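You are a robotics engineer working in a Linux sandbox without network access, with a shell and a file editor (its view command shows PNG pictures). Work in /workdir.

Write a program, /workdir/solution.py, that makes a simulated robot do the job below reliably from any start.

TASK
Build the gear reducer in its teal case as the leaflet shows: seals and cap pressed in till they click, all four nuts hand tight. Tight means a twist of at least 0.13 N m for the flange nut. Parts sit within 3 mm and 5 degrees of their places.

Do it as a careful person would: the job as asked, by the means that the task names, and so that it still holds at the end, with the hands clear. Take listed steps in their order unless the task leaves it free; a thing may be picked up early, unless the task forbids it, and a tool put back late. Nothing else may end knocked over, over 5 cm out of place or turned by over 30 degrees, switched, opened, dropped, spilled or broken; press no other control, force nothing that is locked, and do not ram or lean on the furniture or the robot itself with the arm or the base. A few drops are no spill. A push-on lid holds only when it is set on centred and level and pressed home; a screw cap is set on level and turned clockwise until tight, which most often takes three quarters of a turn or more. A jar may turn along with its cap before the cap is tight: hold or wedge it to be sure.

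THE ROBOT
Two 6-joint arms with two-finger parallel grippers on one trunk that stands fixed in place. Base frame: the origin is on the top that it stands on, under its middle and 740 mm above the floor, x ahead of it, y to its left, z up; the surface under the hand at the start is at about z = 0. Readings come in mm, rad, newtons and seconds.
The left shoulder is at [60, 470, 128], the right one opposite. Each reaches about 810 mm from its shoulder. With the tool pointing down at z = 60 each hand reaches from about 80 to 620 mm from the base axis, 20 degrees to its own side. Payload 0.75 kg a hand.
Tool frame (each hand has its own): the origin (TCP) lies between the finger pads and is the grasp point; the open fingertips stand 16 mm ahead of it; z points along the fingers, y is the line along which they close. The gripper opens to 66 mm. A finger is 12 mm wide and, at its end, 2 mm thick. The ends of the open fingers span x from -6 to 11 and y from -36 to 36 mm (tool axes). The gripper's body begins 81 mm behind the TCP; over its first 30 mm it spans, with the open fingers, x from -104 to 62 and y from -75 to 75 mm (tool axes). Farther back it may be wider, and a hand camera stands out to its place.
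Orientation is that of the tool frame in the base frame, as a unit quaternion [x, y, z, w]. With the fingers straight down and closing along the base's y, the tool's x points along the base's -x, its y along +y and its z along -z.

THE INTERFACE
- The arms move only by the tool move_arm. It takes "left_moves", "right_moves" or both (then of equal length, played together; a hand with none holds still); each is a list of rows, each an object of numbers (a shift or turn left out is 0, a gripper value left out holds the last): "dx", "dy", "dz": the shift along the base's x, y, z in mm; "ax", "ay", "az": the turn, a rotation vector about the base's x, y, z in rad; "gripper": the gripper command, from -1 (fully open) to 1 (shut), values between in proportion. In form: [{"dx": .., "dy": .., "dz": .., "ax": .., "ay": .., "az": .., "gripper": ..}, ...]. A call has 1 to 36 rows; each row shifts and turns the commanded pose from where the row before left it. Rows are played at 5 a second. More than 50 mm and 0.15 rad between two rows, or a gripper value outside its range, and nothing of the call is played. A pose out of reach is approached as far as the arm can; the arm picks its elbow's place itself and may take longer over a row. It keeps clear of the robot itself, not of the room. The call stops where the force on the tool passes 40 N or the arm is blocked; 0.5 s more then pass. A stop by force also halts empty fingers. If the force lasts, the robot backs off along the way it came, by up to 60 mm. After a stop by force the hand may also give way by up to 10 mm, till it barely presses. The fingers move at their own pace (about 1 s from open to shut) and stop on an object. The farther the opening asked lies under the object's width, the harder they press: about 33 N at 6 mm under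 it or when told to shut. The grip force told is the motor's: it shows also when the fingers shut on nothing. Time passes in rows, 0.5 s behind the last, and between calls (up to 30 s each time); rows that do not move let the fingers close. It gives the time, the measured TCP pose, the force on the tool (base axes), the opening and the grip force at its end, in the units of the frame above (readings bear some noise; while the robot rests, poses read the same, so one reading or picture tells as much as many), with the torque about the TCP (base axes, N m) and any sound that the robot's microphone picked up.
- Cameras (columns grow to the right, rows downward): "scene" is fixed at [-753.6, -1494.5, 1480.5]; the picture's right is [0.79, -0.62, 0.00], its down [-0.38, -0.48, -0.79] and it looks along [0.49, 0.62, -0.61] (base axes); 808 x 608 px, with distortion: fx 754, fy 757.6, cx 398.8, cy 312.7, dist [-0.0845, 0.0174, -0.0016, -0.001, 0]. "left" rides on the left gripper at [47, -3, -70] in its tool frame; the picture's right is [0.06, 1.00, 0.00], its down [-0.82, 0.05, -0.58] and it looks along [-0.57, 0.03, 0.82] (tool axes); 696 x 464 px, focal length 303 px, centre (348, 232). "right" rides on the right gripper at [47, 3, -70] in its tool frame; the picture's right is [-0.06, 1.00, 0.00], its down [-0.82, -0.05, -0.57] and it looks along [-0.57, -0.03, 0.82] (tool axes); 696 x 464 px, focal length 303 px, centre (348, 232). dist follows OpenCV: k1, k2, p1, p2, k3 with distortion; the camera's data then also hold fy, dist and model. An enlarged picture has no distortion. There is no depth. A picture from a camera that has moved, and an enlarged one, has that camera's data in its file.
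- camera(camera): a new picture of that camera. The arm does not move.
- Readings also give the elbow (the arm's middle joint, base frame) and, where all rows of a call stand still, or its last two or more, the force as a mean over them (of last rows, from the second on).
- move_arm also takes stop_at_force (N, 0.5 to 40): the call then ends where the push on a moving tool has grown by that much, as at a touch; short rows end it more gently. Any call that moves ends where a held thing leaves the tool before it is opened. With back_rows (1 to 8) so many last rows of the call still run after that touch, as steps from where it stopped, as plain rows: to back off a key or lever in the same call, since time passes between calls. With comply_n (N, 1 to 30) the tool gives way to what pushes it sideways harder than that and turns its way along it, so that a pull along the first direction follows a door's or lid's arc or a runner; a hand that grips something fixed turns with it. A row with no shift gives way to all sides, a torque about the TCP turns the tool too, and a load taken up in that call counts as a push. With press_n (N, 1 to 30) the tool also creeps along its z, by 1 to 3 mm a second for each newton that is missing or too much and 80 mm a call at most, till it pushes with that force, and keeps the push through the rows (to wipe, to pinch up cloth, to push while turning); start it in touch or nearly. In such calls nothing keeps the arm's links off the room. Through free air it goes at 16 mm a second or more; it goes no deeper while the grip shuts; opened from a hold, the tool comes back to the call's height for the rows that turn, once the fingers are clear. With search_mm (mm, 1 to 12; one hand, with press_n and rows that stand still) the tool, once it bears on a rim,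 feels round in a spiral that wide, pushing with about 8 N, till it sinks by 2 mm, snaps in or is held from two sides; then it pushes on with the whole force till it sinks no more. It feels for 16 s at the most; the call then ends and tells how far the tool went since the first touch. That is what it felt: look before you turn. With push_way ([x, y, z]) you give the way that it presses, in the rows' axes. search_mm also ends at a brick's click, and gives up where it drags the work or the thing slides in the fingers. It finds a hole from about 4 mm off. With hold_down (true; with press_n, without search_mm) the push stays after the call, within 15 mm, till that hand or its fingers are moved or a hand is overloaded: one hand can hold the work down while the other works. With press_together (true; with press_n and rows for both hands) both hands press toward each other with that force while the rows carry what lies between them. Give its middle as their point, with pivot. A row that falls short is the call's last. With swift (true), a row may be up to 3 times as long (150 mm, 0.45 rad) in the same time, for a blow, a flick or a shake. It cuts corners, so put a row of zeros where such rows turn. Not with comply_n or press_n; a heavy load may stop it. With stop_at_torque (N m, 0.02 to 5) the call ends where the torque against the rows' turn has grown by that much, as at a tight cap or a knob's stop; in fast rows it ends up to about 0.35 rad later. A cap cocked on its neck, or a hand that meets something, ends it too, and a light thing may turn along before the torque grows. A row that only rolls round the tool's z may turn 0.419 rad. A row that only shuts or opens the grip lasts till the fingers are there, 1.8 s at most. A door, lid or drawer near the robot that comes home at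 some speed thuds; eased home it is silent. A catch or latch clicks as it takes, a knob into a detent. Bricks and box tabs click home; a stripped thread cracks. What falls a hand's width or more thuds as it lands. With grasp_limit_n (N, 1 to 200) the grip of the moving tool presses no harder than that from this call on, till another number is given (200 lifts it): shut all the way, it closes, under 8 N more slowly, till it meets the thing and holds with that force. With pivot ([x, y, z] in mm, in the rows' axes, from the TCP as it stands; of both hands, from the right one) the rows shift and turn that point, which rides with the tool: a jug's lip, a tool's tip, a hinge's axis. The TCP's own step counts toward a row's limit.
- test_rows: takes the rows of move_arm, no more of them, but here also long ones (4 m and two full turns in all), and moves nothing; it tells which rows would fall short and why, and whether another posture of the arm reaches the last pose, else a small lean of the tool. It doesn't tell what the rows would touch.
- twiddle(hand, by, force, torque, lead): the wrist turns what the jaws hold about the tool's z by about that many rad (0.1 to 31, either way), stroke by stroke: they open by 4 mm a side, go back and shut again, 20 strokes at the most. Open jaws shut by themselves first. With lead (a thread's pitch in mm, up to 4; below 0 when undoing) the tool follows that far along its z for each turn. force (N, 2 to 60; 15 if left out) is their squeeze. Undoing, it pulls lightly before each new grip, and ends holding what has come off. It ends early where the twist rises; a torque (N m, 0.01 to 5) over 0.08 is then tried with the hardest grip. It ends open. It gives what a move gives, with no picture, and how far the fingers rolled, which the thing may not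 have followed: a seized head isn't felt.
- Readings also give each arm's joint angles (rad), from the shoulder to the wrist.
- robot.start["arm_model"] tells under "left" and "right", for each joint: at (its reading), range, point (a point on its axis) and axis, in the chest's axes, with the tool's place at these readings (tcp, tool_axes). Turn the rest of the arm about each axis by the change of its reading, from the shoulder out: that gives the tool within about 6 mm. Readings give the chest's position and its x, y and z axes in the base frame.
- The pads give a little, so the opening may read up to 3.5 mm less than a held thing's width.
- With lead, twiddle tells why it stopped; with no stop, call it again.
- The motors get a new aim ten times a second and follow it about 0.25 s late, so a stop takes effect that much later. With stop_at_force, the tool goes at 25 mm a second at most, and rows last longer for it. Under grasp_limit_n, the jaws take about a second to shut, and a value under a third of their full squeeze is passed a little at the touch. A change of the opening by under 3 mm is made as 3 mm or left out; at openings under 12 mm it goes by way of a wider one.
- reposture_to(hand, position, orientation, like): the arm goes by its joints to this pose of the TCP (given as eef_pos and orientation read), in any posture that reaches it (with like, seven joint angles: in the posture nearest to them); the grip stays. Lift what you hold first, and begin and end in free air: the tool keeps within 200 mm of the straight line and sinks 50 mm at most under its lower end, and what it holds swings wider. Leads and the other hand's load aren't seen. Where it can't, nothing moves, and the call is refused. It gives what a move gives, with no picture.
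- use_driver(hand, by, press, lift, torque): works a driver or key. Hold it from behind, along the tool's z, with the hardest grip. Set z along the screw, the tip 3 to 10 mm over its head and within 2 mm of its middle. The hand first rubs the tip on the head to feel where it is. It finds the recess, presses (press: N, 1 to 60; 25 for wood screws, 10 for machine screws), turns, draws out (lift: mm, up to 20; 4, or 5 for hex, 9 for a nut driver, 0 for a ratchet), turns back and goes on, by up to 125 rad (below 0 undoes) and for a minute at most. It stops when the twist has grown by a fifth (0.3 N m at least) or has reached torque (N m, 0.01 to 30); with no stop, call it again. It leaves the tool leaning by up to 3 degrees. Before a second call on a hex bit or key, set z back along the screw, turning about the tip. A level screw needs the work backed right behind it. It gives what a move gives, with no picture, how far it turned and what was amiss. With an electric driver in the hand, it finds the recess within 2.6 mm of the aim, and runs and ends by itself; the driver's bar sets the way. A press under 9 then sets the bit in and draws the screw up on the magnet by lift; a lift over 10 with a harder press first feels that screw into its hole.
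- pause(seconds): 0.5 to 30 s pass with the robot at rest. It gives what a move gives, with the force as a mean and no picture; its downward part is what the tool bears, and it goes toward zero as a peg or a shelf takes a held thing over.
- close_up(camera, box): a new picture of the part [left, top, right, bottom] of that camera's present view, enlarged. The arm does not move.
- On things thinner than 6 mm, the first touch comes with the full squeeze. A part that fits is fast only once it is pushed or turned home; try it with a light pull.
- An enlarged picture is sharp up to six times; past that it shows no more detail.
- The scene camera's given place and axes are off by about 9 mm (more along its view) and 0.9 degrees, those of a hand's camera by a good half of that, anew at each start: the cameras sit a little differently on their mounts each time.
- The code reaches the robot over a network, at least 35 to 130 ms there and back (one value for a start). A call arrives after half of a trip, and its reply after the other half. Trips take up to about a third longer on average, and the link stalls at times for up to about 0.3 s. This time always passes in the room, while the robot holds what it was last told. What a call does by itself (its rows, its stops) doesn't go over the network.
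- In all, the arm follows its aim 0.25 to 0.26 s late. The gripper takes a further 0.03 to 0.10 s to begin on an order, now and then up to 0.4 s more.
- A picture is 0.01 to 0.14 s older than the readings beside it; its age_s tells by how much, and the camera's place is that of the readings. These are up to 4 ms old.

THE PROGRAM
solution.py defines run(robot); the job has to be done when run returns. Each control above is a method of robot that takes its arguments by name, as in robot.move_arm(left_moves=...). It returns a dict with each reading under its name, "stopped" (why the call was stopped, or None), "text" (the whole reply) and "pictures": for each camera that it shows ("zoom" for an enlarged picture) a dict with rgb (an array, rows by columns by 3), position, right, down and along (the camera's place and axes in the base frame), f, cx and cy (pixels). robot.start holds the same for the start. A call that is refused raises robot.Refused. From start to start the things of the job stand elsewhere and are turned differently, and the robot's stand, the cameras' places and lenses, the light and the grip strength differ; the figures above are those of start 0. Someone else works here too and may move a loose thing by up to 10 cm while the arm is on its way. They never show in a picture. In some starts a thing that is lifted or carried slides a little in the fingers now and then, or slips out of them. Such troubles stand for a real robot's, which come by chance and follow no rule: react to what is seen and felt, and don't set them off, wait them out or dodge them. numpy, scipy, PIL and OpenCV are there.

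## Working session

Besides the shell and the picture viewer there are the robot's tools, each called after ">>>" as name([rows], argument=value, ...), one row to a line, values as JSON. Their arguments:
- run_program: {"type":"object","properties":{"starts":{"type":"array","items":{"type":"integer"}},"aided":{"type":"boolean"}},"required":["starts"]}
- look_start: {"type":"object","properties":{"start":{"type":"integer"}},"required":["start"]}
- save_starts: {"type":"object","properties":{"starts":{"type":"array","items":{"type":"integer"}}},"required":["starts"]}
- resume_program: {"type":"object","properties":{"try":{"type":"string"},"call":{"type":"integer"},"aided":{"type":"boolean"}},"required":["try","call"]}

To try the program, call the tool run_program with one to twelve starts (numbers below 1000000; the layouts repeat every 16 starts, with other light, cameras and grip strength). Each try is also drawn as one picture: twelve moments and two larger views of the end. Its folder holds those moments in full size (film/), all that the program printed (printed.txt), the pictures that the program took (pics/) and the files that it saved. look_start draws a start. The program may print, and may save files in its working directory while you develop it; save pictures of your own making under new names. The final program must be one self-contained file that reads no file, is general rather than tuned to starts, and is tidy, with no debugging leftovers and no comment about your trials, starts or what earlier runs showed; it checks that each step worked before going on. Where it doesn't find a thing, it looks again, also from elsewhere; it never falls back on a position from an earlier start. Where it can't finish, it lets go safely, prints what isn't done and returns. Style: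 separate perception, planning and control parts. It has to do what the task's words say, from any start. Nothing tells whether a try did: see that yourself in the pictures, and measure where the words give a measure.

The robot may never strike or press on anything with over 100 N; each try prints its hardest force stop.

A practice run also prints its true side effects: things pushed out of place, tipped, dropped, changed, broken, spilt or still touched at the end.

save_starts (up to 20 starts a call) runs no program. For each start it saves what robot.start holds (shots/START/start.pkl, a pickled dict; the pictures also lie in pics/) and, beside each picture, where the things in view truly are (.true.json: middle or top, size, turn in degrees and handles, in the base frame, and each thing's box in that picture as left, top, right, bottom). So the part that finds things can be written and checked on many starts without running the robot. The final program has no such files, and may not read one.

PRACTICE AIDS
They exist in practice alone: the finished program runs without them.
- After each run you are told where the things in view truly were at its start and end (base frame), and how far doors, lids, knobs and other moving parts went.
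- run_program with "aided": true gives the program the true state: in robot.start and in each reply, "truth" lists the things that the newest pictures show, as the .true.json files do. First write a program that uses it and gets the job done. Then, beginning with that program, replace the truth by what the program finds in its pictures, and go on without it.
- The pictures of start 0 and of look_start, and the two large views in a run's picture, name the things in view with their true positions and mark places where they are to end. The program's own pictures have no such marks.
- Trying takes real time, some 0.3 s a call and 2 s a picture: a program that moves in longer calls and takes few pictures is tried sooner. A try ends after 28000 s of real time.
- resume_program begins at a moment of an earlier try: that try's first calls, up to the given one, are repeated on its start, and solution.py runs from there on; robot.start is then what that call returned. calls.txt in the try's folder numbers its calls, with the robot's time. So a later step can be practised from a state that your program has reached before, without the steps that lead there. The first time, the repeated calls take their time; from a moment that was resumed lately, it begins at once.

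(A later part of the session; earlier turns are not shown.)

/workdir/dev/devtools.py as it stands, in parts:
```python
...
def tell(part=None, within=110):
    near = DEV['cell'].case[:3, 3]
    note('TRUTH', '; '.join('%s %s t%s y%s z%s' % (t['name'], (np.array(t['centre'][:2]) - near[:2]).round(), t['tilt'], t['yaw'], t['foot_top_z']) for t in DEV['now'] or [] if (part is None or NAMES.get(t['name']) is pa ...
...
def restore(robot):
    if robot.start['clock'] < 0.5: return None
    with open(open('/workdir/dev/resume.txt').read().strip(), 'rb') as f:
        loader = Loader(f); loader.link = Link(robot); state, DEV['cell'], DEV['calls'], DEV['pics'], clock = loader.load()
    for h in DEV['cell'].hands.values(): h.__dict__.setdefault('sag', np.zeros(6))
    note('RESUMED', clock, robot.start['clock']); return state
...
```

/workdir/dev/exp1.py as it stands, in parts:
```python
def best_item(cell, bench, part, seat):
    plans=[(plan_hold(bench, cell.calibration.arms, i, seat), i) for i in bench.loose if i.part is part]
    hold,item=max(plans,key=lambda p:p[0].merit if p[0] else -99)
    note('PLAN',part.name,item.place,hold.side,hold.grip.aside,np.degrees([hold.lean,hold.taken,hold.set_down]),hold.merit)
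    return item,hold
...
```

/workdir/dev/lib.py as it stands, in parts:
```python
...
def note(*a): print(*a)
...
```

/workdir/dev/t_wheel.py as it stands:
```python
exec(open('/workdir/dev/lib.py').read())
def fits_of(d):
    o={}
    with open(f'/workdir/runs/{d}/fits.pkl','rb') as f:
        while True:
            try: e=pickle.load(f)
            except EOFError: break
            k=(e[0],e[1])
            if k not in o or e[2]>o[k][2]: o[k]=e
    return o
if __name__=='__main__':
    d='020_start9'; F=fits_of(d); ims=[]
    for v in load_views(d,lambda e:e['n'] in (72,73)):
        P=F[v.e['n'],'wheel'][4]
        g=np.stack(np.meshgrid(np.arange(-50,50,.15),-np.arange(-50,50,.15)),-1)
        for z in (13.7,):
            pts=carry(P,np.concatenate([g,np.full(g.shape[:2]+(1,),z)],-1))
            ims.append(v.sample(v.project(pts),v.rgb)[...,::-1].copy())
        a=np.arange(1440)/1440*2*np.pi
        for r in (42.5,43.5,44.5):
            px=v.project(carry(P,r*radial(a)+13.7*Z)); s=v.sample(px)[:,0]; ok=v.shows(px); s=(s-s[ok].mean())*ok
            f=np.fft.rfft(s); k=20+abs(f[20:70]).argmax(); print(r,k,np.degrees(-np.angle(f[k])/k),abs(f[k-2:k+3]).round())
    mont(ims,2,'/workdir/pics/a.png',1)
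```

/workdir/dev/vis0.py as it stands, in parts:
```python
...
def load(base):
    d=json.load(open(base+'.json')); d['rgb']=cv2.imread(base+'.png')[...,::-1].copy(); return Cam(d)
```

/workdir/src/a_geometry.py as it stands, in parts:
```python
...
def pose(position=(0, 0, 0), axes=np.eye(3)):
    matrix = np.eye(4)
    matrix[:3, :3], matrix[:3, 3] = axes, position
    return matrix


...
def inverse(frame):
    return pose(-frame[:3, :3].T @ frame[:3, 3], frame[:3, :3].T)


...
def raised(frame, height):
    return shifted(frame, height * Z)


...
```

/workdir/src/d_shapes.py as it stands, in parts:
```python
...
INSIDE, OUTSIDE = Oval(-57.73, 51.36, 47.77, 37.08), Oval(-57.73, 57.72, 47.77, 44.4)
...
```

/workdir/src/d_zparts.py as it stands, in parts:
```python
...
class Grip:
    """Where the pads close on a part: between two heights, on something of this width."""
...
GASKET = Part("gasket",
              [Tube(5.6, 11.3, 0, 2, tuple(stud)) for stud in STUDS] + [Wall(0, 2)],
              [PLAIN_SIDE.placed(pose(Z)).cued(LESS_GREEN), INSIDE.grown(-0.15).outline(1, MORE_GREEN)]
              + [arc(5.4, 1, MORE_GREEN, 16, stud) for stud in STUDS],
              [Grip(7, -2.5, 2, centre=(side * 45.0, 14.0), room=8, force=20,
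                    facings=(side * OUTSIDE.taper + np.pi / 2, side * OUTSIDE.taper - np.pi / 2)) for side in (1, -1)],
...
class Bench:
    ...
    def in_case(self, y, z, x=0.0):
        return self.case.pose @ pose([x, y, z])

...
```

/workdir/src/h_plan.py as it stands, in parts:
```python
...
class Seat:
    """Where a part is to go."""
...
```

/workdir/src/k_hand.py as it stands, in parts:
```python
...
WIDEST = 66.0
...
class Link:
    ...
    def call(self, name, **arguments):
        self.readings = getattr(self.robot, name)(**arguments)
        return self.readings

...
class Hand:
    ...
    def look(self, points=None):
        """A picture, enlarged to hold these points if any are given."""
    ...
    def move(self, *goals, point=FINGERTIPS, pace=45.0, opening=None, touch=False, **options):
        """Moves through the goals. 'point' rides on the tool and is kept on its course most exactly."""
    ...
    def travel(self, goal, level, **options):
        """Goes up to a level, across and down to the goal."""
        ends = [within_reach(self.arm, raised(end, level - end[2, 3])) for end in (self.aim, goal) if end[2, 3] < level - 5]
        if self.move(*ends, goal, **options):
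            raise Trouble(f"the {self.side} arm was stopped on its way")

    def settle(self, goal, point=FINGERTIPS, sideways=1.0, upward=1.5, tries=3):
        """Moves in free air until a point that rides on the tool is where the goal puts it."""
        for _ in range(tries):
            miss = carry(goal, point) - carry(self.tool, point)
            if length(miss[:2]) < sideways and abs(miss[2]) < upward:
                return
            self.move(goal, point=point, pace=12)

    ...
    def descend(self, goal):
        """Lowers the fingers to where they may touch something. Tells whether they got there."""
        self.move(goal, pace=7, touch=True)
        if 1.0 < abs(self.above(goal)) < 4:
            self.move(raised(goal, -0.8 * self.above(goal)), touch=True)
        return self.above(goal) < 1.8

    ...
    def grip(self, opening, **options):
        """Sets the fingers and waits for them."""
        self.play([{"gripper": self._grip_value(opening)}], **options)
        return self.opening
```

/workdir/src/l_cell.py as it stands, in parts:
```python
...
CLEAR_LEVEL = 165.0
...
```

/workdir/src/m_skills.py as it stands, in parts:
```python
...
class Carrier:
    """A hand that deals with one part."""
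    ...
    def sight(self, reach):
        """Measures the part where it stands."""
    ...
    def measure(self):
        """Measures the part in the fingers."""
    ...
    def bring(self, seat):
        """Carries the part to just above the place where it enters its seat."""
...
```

```bash
cd /workdir; cat dev/devtools.py dev/exp3.py dev/exp_nut.py dev/b.sh dev/build.sh dev/n.sh dev/show.py dev/lib.py; cat dev/resume.txt; ls runs; du -sh runs
```

```text
# ---- development only
import pickle, time, sys, traceback, os
np.set_printoptions(precision=2, suppress=True, linewidth=200)
DEV = dict(pics=0, tag='', cell=None, calls=0, t0=time.time(), T={})
PARTS = {v.name: v for v in list(globals().values()) if isinstance(v, Part)}
NAMES={'small ball bearing':SMALL_BEARING,'large ball bearing':LARGE_BEARING,'small oil seal':SMALL_SEAL,'large oil seal':LARGE_SEAL,'blind cap':CAP,'spacer sleeve':SLEEVE,'hollow output shaft':HOLLOW_SHAFT,'input pinion shaft':PINION,'layshaft gear':LAYSHAFT,'bronze output wheel':WHEEL,'green gasket':GASKET,'gear case cover':COVER,'flange nut':NUT}
def note(*words):
    cell = DEV['cell']
    with open('notes.txt', 'a') as f:
        print('%4.0f %4.0f c%d p%d' % (time.time() - DEV['t0'], cell.link.readings['clock'] if cell else 0, DEV['calls'], DEV['pics']), *words, file=f)
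def deg(d): return np.r_[d[:3], np.degrees(d[3:])]
def thin(view):
    return dict(jpg=cv2.imencode('.jpg', view.rgb, [1, 97, cv2.IMWRITE_JPEG_SAMPLING_FACTOR, cv2.IMWRITE_JPEG_SAMPLING_FACTOR_444])[1], f=view.f, centre=view.centre, read=view.read, pose=view.pose, side=view.side, tool_read=view.tool_read, tool=view.tool, opening=view.opening)
_look, _init, _fit_shape = Hand._view, Cell.__init__, fit_shape
def look(self, *a, **k):
    view = _look(self, *a, **k); view.number = DEV['pics']
    with open('views.pkl', 'ab') as f:
        pickle.dump(dict(thin(view), wide=view.rgb.shape[1] > 1000, n=DEV['pics'], tag=DEV['tag'], case=self.calibration.case(), state=self.calibration.state, truth=DEV.get('truth')), f)
    return view
def fit_shape(views, shape, *a, **k):
    fit = _fit_shape(views, shape, *a, **k)
    for view in views if isinstance(views, list) else [views]:
        if hasattr(view, 'number'):
            with open('fits.pkl', 'ab') as f:
                pickle.dump((view.number, getattr(shape, 'name', 'case'), fit.matched, fit.share, fit.pose, view.project(seen_outline(view, shape, fit.pose).points).astype(np.float32)), f)
    return fit
def call(self, name, **k):
    r = self.readings = getattr(self.robot, name)(**k); DEV['calls'] += 1
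    with open('replies.txt', 'a') as f:
        print('#%d' % DEV['calls'], name, {a: (len(b) if 'moves' in a else b) for a, b in k.items()}, '\n', r['text'], file=f)
    extra = [l for l in r['text'].split('\n') if l.strip() and not l.startswith(('clock', 'left_', 'right_', 'chest', 'left joints', 'right joints', 'truth', 'stops so far'))]
    if extra or r.get('stopped'): note('  >>', name, r.get('stopped'), ' | '.join(extra)[:400])
    DEV['now'] = r.get('truth')
    return r
def picture(self, camera, box=None):
    reply = self.robot.camera(camera=camera) if box is None else self.robot.close_up(camera=camera, box=box)
    DEV['calls'] += 1; DEV['pics'] += 1; DEV['now'] = DEV['truth'] = reply.get('truth')
    for t in DEV['truth'] or []: DEV['T'][(t['name'], tuple(t['centre']))] = t
    return reply["pictures"][camera if box is None else "zoom"]
def init(self, robot):
    _init(self, robot); DEV['cell'] = self
Hand._view, Link.call, Link.picture, Cell.__init__ = look, call, picture, init
def tell(part=None, within=110):
    near = DEV['cell'].case[:3, 3]
    note('TRUTH', '; '.join('%s %s t%s y%s z%s' % (t['name'], (np.array(t['centre'][:2]) - near[:2]).round(), t['tilt'], t['yaw'], t['foot_top_z']) for t in DEV['now'] or [] if (part is None or NAMES.get(t['name']) is part) and length(np.array(t['centre'][:2]) - near[:2]) < within))
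class Saver(pickle.Pickler):
    def persistent_id(self, o):
        if isinstance(o, Part): return ('part', o.name)
        if isinstance(o, Link): return ('link',)
        if isinstance(o, Grip): return next(('grip', p.name, i) for p in PARTS.values() for i, g in enumerate(p.grips) if g is o)
class Loader(pickle.Unpickler):
    def persistent_load(self, k): return self.link if k[0] == 'link' else PARTS[k[1]] if k[0] == 'part' else PARTS[k[1]].grips[k[2]]
    def find_class(self, m, n): return globals()[n] if n in globals() and not m.startswith('numpy') else super().find_class(m, n)
def checkpoint(state, name=''):
    import types; m = types.ModuleType(__name__); m.__dict__.update(globals()); sys.modules[__name__] = m
    with open('ck_%d.pkl' % DEV['calls'], 'wb') as f: Saver(f).dump((state, DEV['cell'], DEV['calls'], DEV['pics'], DEV['cell'].link.readings['clock']))
    note('CHECKPOINT', name, DEV['calls'])
def restore(robot):
    if robot.start['clock'] < 0.5: return None
    with open(open('/workdir/dev/resume.txt').read().strip(), 'rb') as f:
        loader = Loader(f); loader.link = Link(robot); state, DEV['cell'], DEV['calls'], DEV['pics'], clock = loader.load()
    for h in DEV['cell'].hands.values(): h.__dict__.setdefault('sag', np.zeros(6))
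    note('RESUMED', clock, robot.start['clock']); return state
def true_bench(case):
    L = []
    for (n, c), t in DEV['T'].items():
        p = NAMES.get(n)
        if p is None or any(i.part is p and length(i.place[:2] - c[:2]) < 20 for i in L): continue
        F = pose([c[0], c[1], t['foot_top_z'][0]], turn(Z * rad(t['yaw'] + (90 if p in (GASKET, COVER) else -90))))
        L.append(Item(p, F @ pose([0, 12 * (p in (GASKET, COVER)), 0])))
    g = [i for i in L if i.part is GASKET][0]
    return Bench(case, L, [Item(MAST, pose([-10, 0, 0])), Item(PEDESTAL, pose([60, 470, 0])), Item(PEDESTAL, pose([60, -470, 0])), Item(RACK, case @ pose([92, -268, 0])), Item(TRAY, raised(g.pose, -10)), Item(LEAFLET, case @ pose([148, -10, 0], turn(LEAFLET_LEAN * Y)))])

def run(robot):
    cell,B,done=restore(robot); one=B.fitted_one
    for part,y,rims,spans in ((CAP,LAY,(),(16,)),(LARGE_SEAL,OUTPUT,(19,),(35,))):
        seat=Seat(B.in_case(y,87),rims+(6,),3,False,(one(COVER),)); DEV['tag']=part.name
        item,hold=best_item(cell,B,part,seat)
        c=Carrier(cell,B,item,hold); c.pick(); c.bring(seat); h=c.hand
        for r in rims: c.pass_rim(r,(0,),True)
        for k in range(6):
            c.go(9,pace=5); c.go(3,pace=3,touch=True)
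            if length(c.miss()[:2])<0.9: break
        note('CLICK',h.bear_down(24)); c.measure(); note('miss',deg(c.miss())); tell(part)
        c.let_go(); B.loose.remove(item); item.pose=c.target; B.fitted.append(item)
        inspect(h,B,item); tell(part)
        h=press(cell,B,item,spans,34); inspect(h,B,item); tell(part)
    for (n,c),t in DEV['T'].items():
        if n=='flange nut': print(t)
    checkpoint((cell,B,17),17)

PITCH, THREAD_START, FLAT = 1.5, 7.0, np.pi / 3
def plan_strokes(bench, arm, foot):
    grip=NUT.grips[0]; outward=heading(foot-arm.shoulder)
    for lean,half in [(0,120)]+[(l,60) for l in range(2,30,2)]:
        if all(reachable(arm,pose(foot+THREAD_START*Z)@grasp_pose(grip,outward+rad(s),rad(lean)),10) for s in (-half,0,half)): return rad(lean),rad(half)
def screw(cell,B,c,height=7):
    h=c.hand; foot=(c.offset@c.target)[:3,3]; grip=NUT.grips[0]
    def see():
        v=h.look(around(carry(c.target,[0*Z,25*Z]),14)); tell(NUT)
    def state(t): note('   ',t,h.tool[:3,3]-foot,round(np.degrees(facing_now())),h.opening,h.force,cell.link.readings[h.side+'_torque'])
    lean,half=plan_strokes(B,h.arm,foot); outward=heading(foot-h.arm.shoulder); note('strokes',np.degrees([lean,half]))
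    def facing_now(): return outward+wrap(heading(h.tool[:3,1])-np.pi/2-outward)
    def at(f,dz=0): return pose(foot+(height+dz)*Z)@grasp_pose(grip,f,lean)
    def arc_(a,b,dz=0):
        n=int(abs(b-a)/0.13)+1
        return [at(a+(b-a)*k/n,dz*k/n) for k in range(1,n+1)]
    phase=c.phase if hasattr(c,'phase') else facing_now(); h.grip(30); h.lose_course(); stops=0; total=0
    for stroke in range(22):
        start=phase+FLAT*np.floor((outward+half+0.2-phase)/FLAT)
        h.move(*arc_(facing_now(),start)); h.settle(at(start),sideways=1.5,upward=1.5); state('set')
        w=h.grip(0,grasp_limit_n=200)
        stopped=None
        if w<14: height-=3
        elif w>19.3: height+=2
        else:
            drop=PITCH*(start-outward+half)/2/np.pi
            stopped=h.move(*arc_(start,outward-half,-drop-(2.5 if total<4 else 0)),touch=True,stop_at_torque=0.3)
            phase=facing_now(); total+=start-phase; height=max(0,height-PITCH*(start-phase)/2/np.pi)
        state('turned %.1f %.1f'%(total,w))
        h.grip(30)
        if stopped or stroke%4==1: see()
        stops+=bool(stopped)
        if stops>=3: break
    h.move(raised(h.aim,50),pace=12)
def run(robot):
    cell,B,c=restore(robot); one=B.fitted_one; DEV['tag']='nut1'
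    screw(cell,B,c); B.loose.remove(c.item); c.item.pose=c.target; B.fitted.append(c.item); inspect(c.hand,B,c.item)
    h=c.hand; c.target=B.in_case(STUDS[0][1],86.2,STUDS[0][0]); c.phase=rad(33-90+30)
    g=pose(c.target[:3,3]+3.8*Z)@grasp_pose(NUT.grips[0],heading(c.target[:3,3]-h.arm.shoulder),0)
    h.travel(raised(g,25),0,opening=30); h.move(g,pace=6)
    screw(cell,B,c,3.8)
#!/bin/bash
# dev build: src + devtools + experiment
cd /workdir; dev/build.sh dev/devtools.py "$@" && python3 -m pyflakes solution.py 2>/dev/null | grep -v 'redefinition\|imported but' | head
#!/bin/bash
# usage: build.sh [extra files appended]
cd /workdir
cat src/*.py "$@" > solution.py
python3 -m py_compile solution.py && wc -l solution.py
#!/bin/bash
# n.sh run from_regex [lines] : notes from first match
awk -v p="$2" '$0~p{f=1} f' /workdir/runs/$1/notes.txt | head -${3:-60} | sed 's/  */ /g; s/ from plan.*//; s/^ [0-9]* [0-9]* //' | cut -c1-${4:-170}
# usage: show.py run regex(n or tag) cols scale [raw]
exec(open('/workdir/dev/lib.py').read())
import re,os
d,pat,cols=sys.argv[1],sys.argv[2],int(sys.argv[3])
if '-' in pat and pat.replace('-','').replace(',','').isdigit():
    pat='|'.join(str(n) for r in pat.split(',') for n in range(int(r.split('-')[0]),int(r.split('-')[-1])+1))
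pat=pat.replace(',','|')
fits={}
if os.path.exists(f'/workdir/runs/{d}/fits.pkl') and len(sys.argv)<6:
    with open(f'/workdir/runs/{d}/fits.pkl','rb') as f:
        while True:
            try: e=pickle.load(f)
            except EOFError: break
            o=fits.setdefault(e[0],{})
            if e[1] not in o or e[2]>o[e[1]][2]: o[e[1]]=e
ims=[]
for v in load_views(d,lambda e:re.fullmatch(pat,str(e['n'])) or re.fullmatch(pat,e['tag'])):
    im=np.ascontiguousarray(v.rgb[...,::-1]); t=''
    for k,e in enumerate(fits.get(v.e['n'],{}).values()):
        t+=' %.2f'%e[3]
        for u in e[5]: cv2.circle(im,tuple((u*16).astype(int)),18,[(255,0,255),(0,255,255),(0,255,0),(255,255,0)][k%4],-1,cv2.LINE_AA,4)
    ims.append(label(im,f"{v.e['n']} {v.e['tag']}{t}"))
mont(ims,cols,'/workdir/pics/a.png',float(sys.argv[4]) if len(sys.argv)>4 else 1); print(len(ims))
import sys,pickle,time,glob,json; sys.path.insert(0,'/workdir/dev')
for f in sorted(glob.glob('/workdir/src/*.py')): exec(compile(open(f).read(),f,'exec'))
from mont import mont
np.set_printoptions(precision=2,suppress=True,linewidth=200)
def draw(v,shape,F,col=(0,255,255),im=None,k=1):
    if im is None: im=cv2.resize(v.rgb[...,::-1],None,fx=k,fy=k,interpolation=cv2.INTER_CUBIC)
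    for u in v.project(seen_outline(v,shape,F).points): cv2.circle(im,tuple((((u+.5)*k-.5)*16).astype(int)),14,col,-1,cv2.LINE_AA,4)
    return im
def oldview(e):
    h=e['hand']; r=e['r']
    return View(e['pic'],h,pose(r[h+'_eef_pos'],Rotation.from_quat(r[h+'_orientation']).as_matrix()),r[h+'_gripper_width'])
def deg(d): return np.r_[d[:3],np.degrees(d[3:])]
def note(*a): print(*a)
def load_views(d,sel=None):
    out=[]
    with open(f'/workdir/runs/{d}/views.pkl','rb') as f:
        while True:
            try: e=pickle.load(f)
            except EOFError: break
            if sel and not sel(e): continue
            R=e['read']; v=View(dict(rgb=cv2.imdecode(e['jpg'],1),f=e['f'],cx=e['centre'][0],cy=e['centre'][1],position=R[:3,3],right=R[:3,0],down=R[:3,1],along=R[:3,2]),e['side'],e['tool_read'],e['opening'])
            v.pose,v.tool,v.e=e['pose'],e['tool'],e
            for c in finger_hulls(v.opening): v.hide(carry(v.tool,c),int(v.f/60))
            out.append(v)
    return out
def load_cal(d):
    s=pickle.load(open('/workdir/shots/0/start.pkl','rb'))
    C=Calibration({h:Kinematics(s['arm_model'][h],np.array([0,0,128.])) for h in SIDES}); C.state,C.covariance,C.rough_case=pickle.load(open(f'/workdir/runs/{d}/cal.pkl','rb')); return C
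def label(im,t):
    im=np.ascontiguousarray(im); cv2.putText(im,str(t),(5,20),0,.7,(255,0,255),2); return im
NAMES={'small ball bearing':SMALL_BEARING,'large ball bearing':LARGE_BEARING,'small oil seal':SMALL_SEAL,'large oil seal':LARGE_SEAL,'blind cap':CAP,'spacer sleeve':SLEEVE,'hollow output shaft':HOLLOW_SHAFT,'input pinion shaft':PINION,'layshaft gear':LAYSHAFT,'bronze output wheel':WHEEL,'green gasket':GASKET,'gear case cover':COVER,'flange nut':NUT}
def true_items(d):
    L=[]
    for (n,c),t in pickle.load(open(f'/workdir/runs/{d}/truth.pkl','rb')).items():
        p=NAMES.get(n)
        if p is None or any(i.part is p and length(i.t['centre'][:2]-np.array(c[:2]))<20 for i in L): continue
        F=pose([c[0],c[1],t['foot_top_z'][0]],turn(Z*rad(t['yaw']+(90 if p in (GASKET,COVER) else -90))))
        L.append(Item(p,F@pose([0,12*(p in (GASKET,COVER)),0]))); L[-1].t=t
    return L
def sweep_views(d):
    C=load_cal(d)
    if d.startswith('028'):
        T=load_views(d,lambda e:e['n']<=10 or 14<=e['n']<=25); V=[]
        for a,b in zip(T[::2],T[1::2]):
            R=a.read; v=View(side_by_side(dict(rgb=a.rgb,f=a.f,cx=a.centre[0],cy=a.centre[1],position=R[:3,3],right=R[:3,0],down=R[:3,1],along=R[:3,2]),dict(rgb=b.rgb)),a.side,a.tool_read,a.opening); v.e=a.e; V.append(v)
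    else: V=load_views(d,lambda e:e['tag']=='round' and e['f']>500 and len(e['jpg'])>0 and e.get('wide'))
    return C,[C.place(v) for v in V]
/workdir/runs/020_start9/ck_318.pkl
002_start1
003_start1
004_start1
004_start2
004_start5
004_start6
005_start1
006_start1
007_start1
007_start3
007_start6
008_start1
008_start3
009_start1
009_start3
010_start0
010_start12
010_start3
010_start6
011_start0
012_start0
013_start1
014_start1
014_start6
015_start1
016_start1
017_start0
017_start1
018_start0
018_start11
018_start2
018_start9
019_start2
020_start0
020_start7
020_start9
021_start9
022_start9
023_start9
024_start9
025_start9
026_start9
027_start9
028_start16
028_start17
028_start18
028_start19
028_start20
028_start21
028_start22
028_start23
028_start24
028_start26
028_start27
028_start28
029_start9
030_start9
031_start9
032_start9
033_start9
034_start9
035_start9
036_start9
037_start9
038_start9
2.2G	runs
```

View /workdir/start0/pics/000_scene.png

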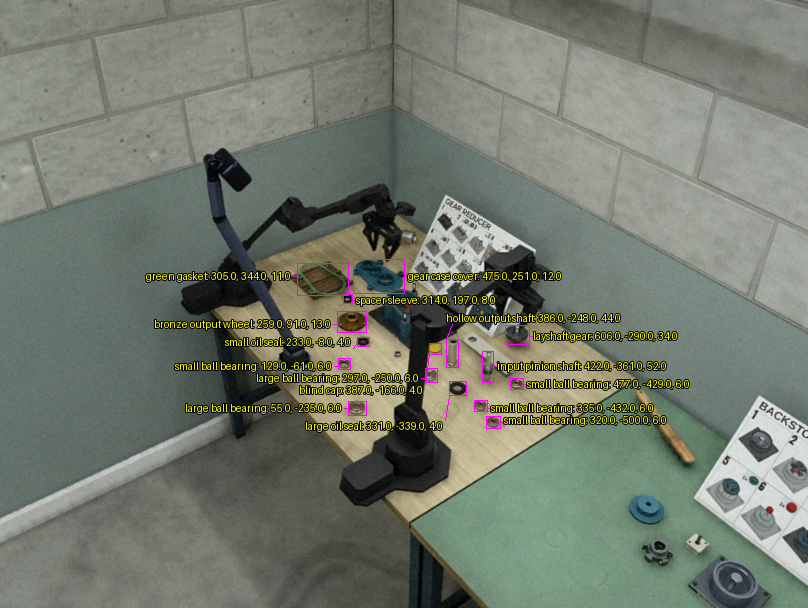

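```bash
cd /workdir; cat runs/038_start9/notes.txt | cut -c1-200 | tail -50; grep -h "heard\|stopped" runs/03[3-8]_start9/replies.txt | sort | uniq -c | head; python3 - <<'E'
import pickle
f=open('runs/038_start9/views.pkl','rb')
L=[]
while True:
    try: L.append(pickle.load(f))
    except EOFError: break
for e in (L[0],L[-1]):
    print([t for t in e['truth'] if 'gasket' in t['name']])
E
```

```text
   0  418 c318 p116 RESUMED 417.5 417.8
   1  418 c318 p116 PLAN gasket [255. 406.  10.] left 0.0 [  0.   -82.75 -82.75] 11.871983961500304
   3  422 c320 p117 sight gasket 0.56 [-1.39 -0.34 -1.1   0.01 -0.06 -0.21]
   9  432 c328 p117 ask 7.40 8.4 0.0
  11  435 c330 p117 ask 7.30 7.4 2.0
  13  436 c332 p118 in hand 0.49 46 [ 2.88 -2.23  1.55 -0.11 -2.78  0.44] from plan [ 1.72 -0.27  0.25  0.08 -2.58  0.3 ]
  13  436 c332 p118 up 7.4 1.8
  13  436 c332 p118 TRUTH green gasket [-107.  356.] t0 y-90.0 z[38.0, 41.0]
  23  447 c334 p119 in hand 0.55 52 [-0.29  0.25  0.3  -0.2   0.25  0.18] from plan [ 1.44 -0.02  0.54 -0.12 -2.32  0.48]
  23  447 c334 p119 up 7.4 2.2
  23  447 c334 p119 TRUTH green gasket [-104.  356.] t0 y-90.0 z[40.0, 43.0]
  24  447 c335 p120 in hand 0.48 45 [ 0.17  0.04  0.    0.03 -0.11 -0.08] from plan [ 1.61  0.01  0.55 -0.09 -2.44  0.4 ]
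  28  452 c337 p121 in hand 0.56 53 [-0.27  0.07  0.05  0.07  0.48  0.01] from plan [ 1.34  0.08  0.6  -0.02 -1.96  0.41]
  29  452 c338 p122 case seen 0.62 438 [ 0.33  0.54 -0.04 -0.18  0.13 -0.17]
  30  454 c339 p122    go 51.0 [0. 0.] [-1.8   1.28 47.65  0.31  0.06  0.01] [-4.5  5.9 -2.5]
  31  454 c340 p123 in hand 0.43 39 [-1.29 -0.36 -0.57  0.1   0.33 -0.26] from plan [ 0.06 -0.28  0.03  0.08 -1.63  0.16]
  32  454 c341 p124 case seen 0.51 315 [ 0.27  0.78  0.21 -0.03  0.17  0.  ]
  34  456 c342 p124    go 44.0 [0. 0.] [-0.88 -2.84 40.61  0.14  0.14  0.18] [ 1.2 -2.   0.7]
  35  456 c343 p125 in hand 0.5 46 [-0.47  0.09  0.06 -0.05  0.39  0.36] from plan [-0.41 -0.19  0.09  0.04 -1.24  0.52]
  35  456 c343 p125 up 7.4 1.8
  35  456 c343 p125 TRUTH green gasket [ -0. -15.] t2 y-90.0 z[106.0, 115.0]
  36  457 c344 p125    go 39.0 [0. 0.] [ 1.06  0.04 39.93 -0.11  0.12 -0.18] [ 5.4 -7.5  2.1]
  37  457 c345 p126 in hand 0.48 45 [-0.24 -0.1  -0.26 -0.08 -0.01  0.02] from plan [-0.65 -0.29 -0.16 -0.05 -1.25  0.54]
  37  457 c345 p126 up 7.4 1.9
  37  457 c345 p126 TRUTH green gasket [  1. -12.] t1 y-90.0 z[107.0, 113.0]
  39  460 c346 p126    go 30.0 [0. 0.] [-1.78 -0.25 31.54  0.13  0.13 -0.11] [ 5.7 -6.8  1.6]
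  40  460 c347 p127 in hand 0.52 48 [ 0.33 -0.06  0.13  0.13 -0.6  -0.32] from plan [-0.32 -0.35 -0.03  0.08 -1.85  0.22]
  40  460 c347 p127 up 7.4 1.7
  40  460 c347 p127 TRUTH green gasket [ -2. -12.] t1 y-90.0 z[99.0, 104.0]
  42  462 c348 p127    go 20.0 [0. 0.] [-1.59  1.57 24.04 -0.29 -0.62 -0.12] [ 7.3 -7.6  1.7]
  43  462 c349 p128 in hand 0.41 38 [-0.8  -0.01 -0.39 -0.13 -3.38 -0.29] from plan [-1.11 -0.36 -0.43 -0.06 -5.23 -0.06]
  43  462 c349 p128 up 7.4 1.9
  43  462 c349 p128 TRUTH green gasket [ -1. -12.] t1 y-90.0 z[94.0, 101.0]
[{'name': 'green gasket', 'centre': [255.0, 394.0, 11.0], 'size': [209.0, 151.0, 2.0], 'yaw': -90.0, 'tilt': 0, 'foot_top_z': [10.0, 12.0]}]
[{'name': 'green gasket', 'centre': [359.0, 26.0, 97.0], 'size': [209.0, 151.0, 2.0], 'yaw': -90.0, 'tilt': 1, 'foot_top_z': [94.0, 101.0]}]
```

```bash
cd /workdir; cat > dev/exp5.py <<'E'

def run(robot):
    cell,B,done=restore(robot); one=B.fitted_one
    GASKET.grips=[Grip(7.4,-2.5,2,centre=(side*46.4,4.0),room=7,facings=(side*OUTSIDE.taper+np.pi/2,side*OUTSIDE.taper-np.pi/2)) for side in (1,-1)]
    seat=Seat(B.in_case(0,68),(35,),4,True)
    item,hold=best_item(cell,B,GASKET,seat)
    c=Carrier(cell,B,item,hold); h=c.hand; grip=hold.grip
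    h.travel(raised(item.pose@hold.grasp,40),CLEAR_LEVEL,opening=WIDEST); c.sight(9); goal=item.pose@hold.grasp
    h.move(raised(goal,10),pace=10,opening=grip.width+15); h.settle(raised(goal,10)); h.descend(goal)
    def st(t): note(t,h.opening,cell.link.readings['left_gripper_force'])
    def see(): c.measure(); st('up'); tell(GASKET,999)
    for w in (7.4,7.3,7.3,7.3,7.2,7.2):
        h.grip(14); h.grip(w); st('ask %.2f'%w)
        if cell.link.readings['left_gripper_force']>1.2 and h.opening<7.6: break
    c.in_hand=inverse(h.tool)@item.pose
    h.move(raised(goal,30),pace=10); see()
    cell.link.call('pause',seconds=10); see()
    c.bring(seat); see()
    h.travel(raised(goal,20),CLEAR_LEVEL); see(); h.move(raised(goal,3),pace=5); h.grip(20); h.move(raised(goal,60)); h.look(); tell(GASKET,999)
E
dev/b.sh dev/exp1.py dev/exp5.py
```

```text
2068 solution.py
```

>>> resume_program(try="020_start9", call=318, aided=true)

```text
start 9: the program ran to its end; ended at 462 s after 29 calls; force stops 0; side effects: none; picture: runs/039_start9/film.png
truly, at the start (base frame, mm): small ball bearing middle [261.0, -149.0, 6.0], turned -80.0 degrees; small ball bearing middle [242.0, -261.0, 6.0], turned -97.0 degrees; large ball bearing middle [368.0, -389.0, 6.0], turned -123.0 degrees; small ball bearing middle [232.0, -29.0, 6.0], turned -4.0 degrees; small ball bearing middle [586.0, -246.0, 6.0], turned 68.0 degrees; large ball bearing middle [149.0, -312.0, 6.0], turned -144.0 degrees; hollow output shaft middle [188.0, -171.0, 44.0], turned 94.0 degrees; input pinion shaft middle [83.0, -139.0, 52.0], turned 153.0 degrees; layshaft gear middle [574.0, -376.0, 34.0], turned 11.0 degrees; bronze output wheel middle [221.0, 192.0, 13.0], turned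 -102.0 degrees; spacer sleeve middle [228.0, 101.0, 8.0], turned -2.0 degrees; green gasket middle [255.0, 394.0, 11.0], turned -90.0 degrees; gear case cover middle [425.0, 301.0, 12.0], turned -90.0 degrees; small oil seal middle [100.0, -57.0, 4.0], turned 158.0 degrees; blind cap middle [334.0, -174.0, 4.0], turned -160.0 degrees; large oil seal middle [214.0, -407.0, 4.0], turned 90.0 degrees
truly, at the end (base frame, mm): small ball bearing middle [261.0, -149.0, 6.0], turned -80.0 degrees; small ball bearing middle [360.0, 86.0, 23.0], turned -112.0 degrees; large ball bearing middle [368.0, -389.0, 6.0], turned -123.0 degrees; small ball bearing middle [586.0, -246.0, 6.0], turned 68.0 degrees; hollow output shaft middle [360.0, -20.0, 62.0], turned 93.0 degrees; input pinion shaft middle [360.0, 86.0, 70.0], turned -171.0 degrees; layshaft gear middle [360.0, 38.0, 52.0], turned 51.0 degrees; bronze output wheel middle [360.0, -21.0, 45.0], turned 94.0 degrees; spacer sleeve middle [360.0, -20.0, 66.0], turned 4.0 degrees; green gasket middle [253.0, 395.0, 11.0], turned -91.0 degrees; gear case cover middle [425.0, 301.0, 12.0], turned -90.0 degrees; small oil seal middle [100.0, -57.0, 4.0], turned 158.0 degrees; blind cap middle [334.0, -174.0, 4.0], turned -160.0 degrees; large oil seal middle [214.0, -407.0, 4.0], turned 90.0 degrees; flange nut middle [198.0, 22.0, 6.0], turned 51.0 degrees; flange nut middle [118.0, -219.0, 6.0], turned -50.0 degrees
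```

```bash
cd /workdir; grep "ask\| up\|TRUTH" runs/039_start9/notes.txt | cut -c1-200
```

```text
   0  418 c318 p116 PLAN gasket [255. 406.  10.] left 0.0 [  0.   -82.75 -82.75] 11.871983961500304
   4  422 c320 p117 sight gasket 0.59 [-1.3  -0.21 -1.1  -0.02 -0.07 -0.15]
   9  430 c326 p117 ask 7.40 8.4 0.0
  10  432 c328 p117 ask 7.30 7.4 2.2
  13  434 c330 p118 up 7.4 1.7
  13  434 c330 p118 TRUTH green gasket [-107.  356.] t0 y-90.0 z[38.0, 40.0]
  20  445 c332 p119 up 7.4 2.0
  20  445 c332 p119 TRUTH green gasket [-104.  355.] t0 y-90.0 z[40.0, 43.0]
  31  453 c341 p125 up 7.4 2.5
  31  453 c341 p125 TRUTH green gasket [ -0. -11.] t1 y-90.0 z[106.0, 114.0]
  35  457 c343 p126 up 7.4 1.6
  35  457 c343 p126 TRUTH green gasket [-110.  358.] t1 y-92.0 z[41.0, 44.0]
  39  462 c347 p127 TRUTH green gasket [-107.  357.] t0 y-91.0 z[10.0, 12.0]
```

```bash
cd /workdir; rm -f pics/a.png; python dev/show.py 038_start9 125-127,120 2 1 raw
```

```text
4
```

View /workdir/pics/a.png

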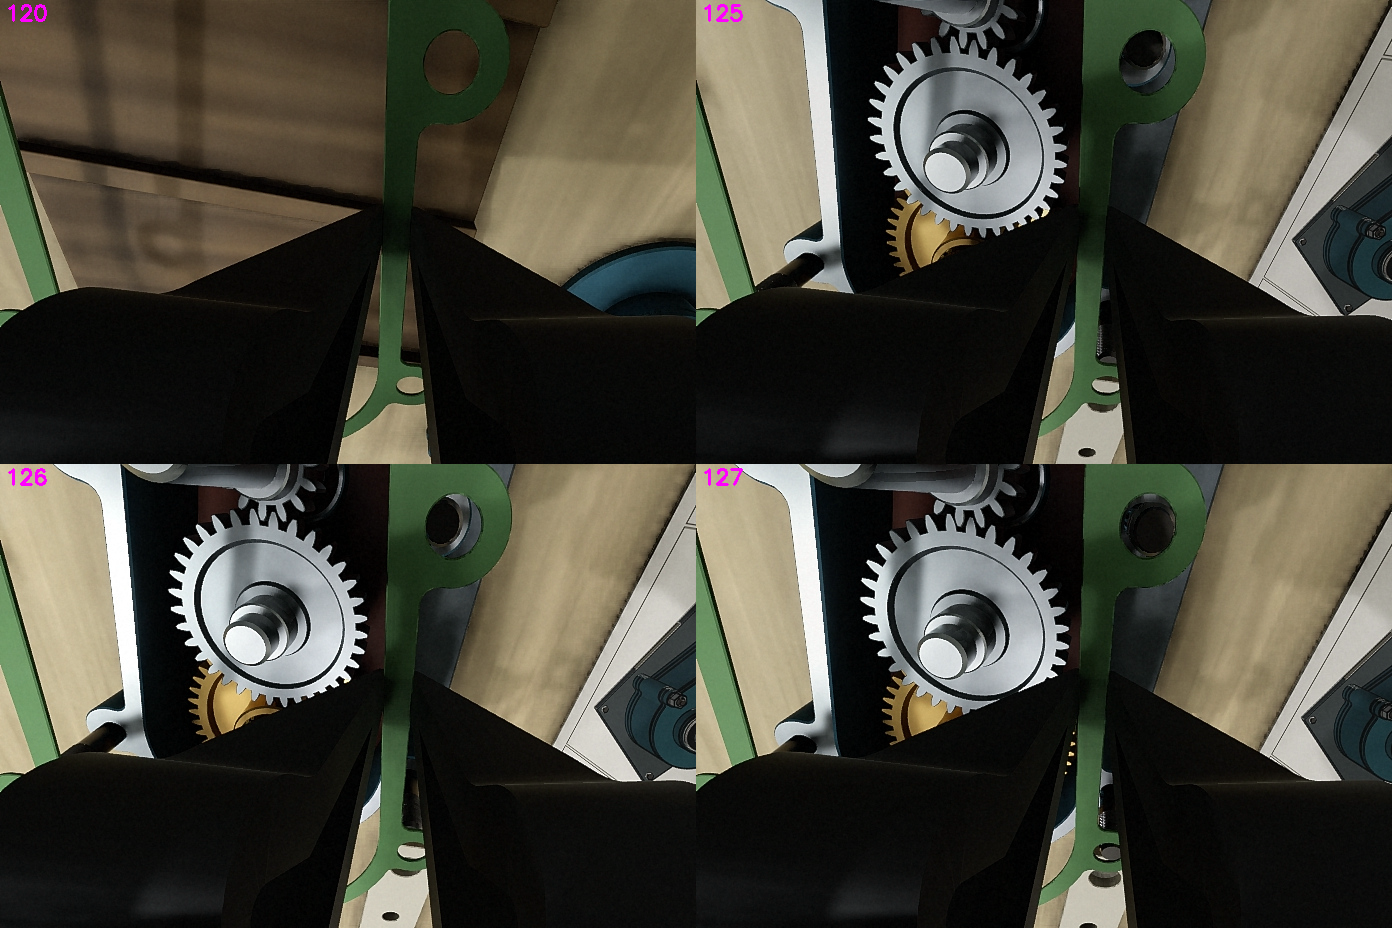

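```bash
cd /workdir; rm -f pics/a.png; python dev/show.py 038_start9 117,120,125,127 2 1; cat dev/t_wheel3.py dev/refine.py
```

```text
4
exec(open('/workdir/dev/t_wheel.py').read().split("if __name__")[0])
ims=[]
for d,ns in (('020_start9',(73,74)),('020_start7',(74,75))):
    F=fits_of(d)
    for v in load_views(d,lambda e:e['n'] in ns):
        P=F[v.e['n'],'wheel'][4]
        f=fit_shape(v,WHEEL,P,spread(2,2,2,3),FINE_REACHES)
        im=draw(v,WHEEL,f.pose); draw(v,lambda e:KEYWAY,f.pose,(255,0,255),im); ims.append(im)
mont(ims,2,'/workdir/pics/a.png',1)
exec(open('/workdir/dev/lib.py').read())
def spin_search(v,part,F,n):
    if not part.fold: return F
    best=[]
    for a in np.arange(n)/n*2*np.pi/part.fold:
        o=seen_outline(v,part,spun(F,a)); px,nn=v.normals(o); best.append((float(edge_score(v,o,px,nn,1.5)),a))
    return spun(F,max(best)[1])
def locate(v,part,c,yaw=None,z=0):
    F=pose([c[0],c[1],z],turn(Z*(yaw or 0))); fits=[]
    for S in best_shifts(v,part,F,9,.8,3):
        k=part.height*.7*Z; S=shifted(F,v.on_level(v.project(S[:3,3]+k),z+k[2])-k-F[:3,3])
        if yaw is None: S=spin_search(v,part,S,8)
        fits.append(fit_shape(v,part,S,spread(3,.3,1,5),[1.5,1,.8,.6,.5]))
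    return max(fits,key=lambda f:f.matched)
def refine(part,items,fixed=()):
    """least squares for (dr,dz) of each edge element, with free poses under a prior"""
    n=len(part.edges); rows=[];rhs=[];N=2*n+6*len(items)
    for i,(v,F) in enumerate(items):
        eye=carry(inverse(F),v.eye)
        for j,e in enumerate(part.edges):
            o=e[in_sight(e.points,eye,lambda p:part.distance(p)<-.4)].placed(F); o=o[v.shows(v.project(o.points))] if len(o) else o
            if len(o)<3: continue
            sc=v.f/np.median(v.depth(o.points)); px,nn,off,ok=find_edges(v,o,max(2,1.0*sc),.08)
            g=np.c_[nn,-(nn*(px-v.centre)/v.f).sum(1)]@v.pose[:3,:3].T
            A=np.zeros((len(o),N)); A[:,2*j]=(g*o.across).sum(1); A[:,2*j+1]=g@F[:3,2]; A[:,2*n+6*i:2*n+6*i+6]=np.c_[g,np.cross(o.points-F[:3,3],g)]
            rows.append(A[ok]); rhs.append(off[ok]/sc)
    A=np.vstack(rows); b=np.concatenate(rhs); P=np.r_[np.tile([1,1.],n),np.tile([3,3,.7,rad(.3),rad(.3),.1],len(items))]
    for j in fixed: P[j]=.01
    x=np.zeros(N)
    for s in(.6,.4,.3,.2,.2,.15,.15):
        w=1/(1+((b-A@x)/s)**2)**2/.3**2; H=A.T@(A*w[:,None])+np.diag(P**-2.); x=np.linalg.solve(H,A.T@(w*b))
    sd=np.sqrt(np.diag(np.linalg.inv(H)))
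    for j,e in enumerate(part.edges):
        m=A[:,2*j]!=0; c=e.points.mean(0)
        if m.any(): print(f'   el{j} r~{np.hypot(*(e.points[:,:2]-(c[:2] if part.name in("cover","gasket") else 0)).T).mean():.2f} z {c[2]:.1f}: dr {x[2*j]:+.2f}({sd[2*j]:.2f}) dz {x[2*j+1]:+.2f}({sd[2*j+1]:.2f}) inl {(abs(b-A@x)[m]<.2).mean():.2f} n{m.sum()}')
if __name__=='__main__':
    names={'hollow':HOLLOW_SHAFT,'input':PINION,'laysh':LAYSHAFT,'bronze':WHEEL,'green':GASKET,'gear case':COVER}
    items={}
    for s in(0,3,12):
        for v in load_views(f'010_start{s}',lambda e:e['n']>26):
            for k,p in names.items():
                if v.e['tag'].startswith(k):
                    t=[t for t in v.e['truth'] if t['name']==v.e['tag']][0]
                    if t['tilt']>5: continue
                    c=np.array(t['centre']); yaw=None
                    if p in(GASKET,COVER): c=c+[0,12,0]; yaw=0.
                    if p is WHEEL: yaw=rad(t['yaw']-90)
                    f=locate(v,p,c,yaw,z=10 if p is GASKET else 4 if (s,k)==(12,'laysh') else 0); items.setdefault(p,[]).append((v,f.pose,f.share))
    D=pickle.load(open('/workdir/runs/006_start1/log.pkl','rb')); C=load_cal('010_start0'); C.state,C.covariance,C.rough_case=pickle.load(open('/workdir/dev/cal1.pkl','rb'))
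    for e in D['log']:
        k=e['tag'].split('_')
        if len(k)==2 and k[0] in('lb','sb','sseal','lseal','cap','sleeve'):
            p,c={'lb':(LARGE_BEARING,[301,-191]),'sb':(SMALL_BEARING,[221,-326]),'sseal':(SMALL_SEAL,[301,-258]),'lseal':(LARGE_SEAL,[421,-314]),'cap':(CAP,[397,-194]),'sleeve':(SLEEVE,[236,-56])}[k[0]]
            v=C.place(oldview(e)); f=locate(v,p,c); items.setdefault(p,[]).append((v,f.pose,f.share))
    v=load_views('010_start3',lambda e:e['n']==31)[0]; f=locate(v,NUT,[65,165.5]); items[NUT]=[(v,f.pose,f.share)]
    ims=[]
    for p,L in items.items():
        print(p.name,[round(x[2],2) for x in L]); refine(p,[x[:2] for x in L if x[2]>.25]); ims.append(draw(L[-1][0],p,L[-1][1],(255,0,255)))
    mont(ims,4,'/workdir/pics/a.png',.7)
```

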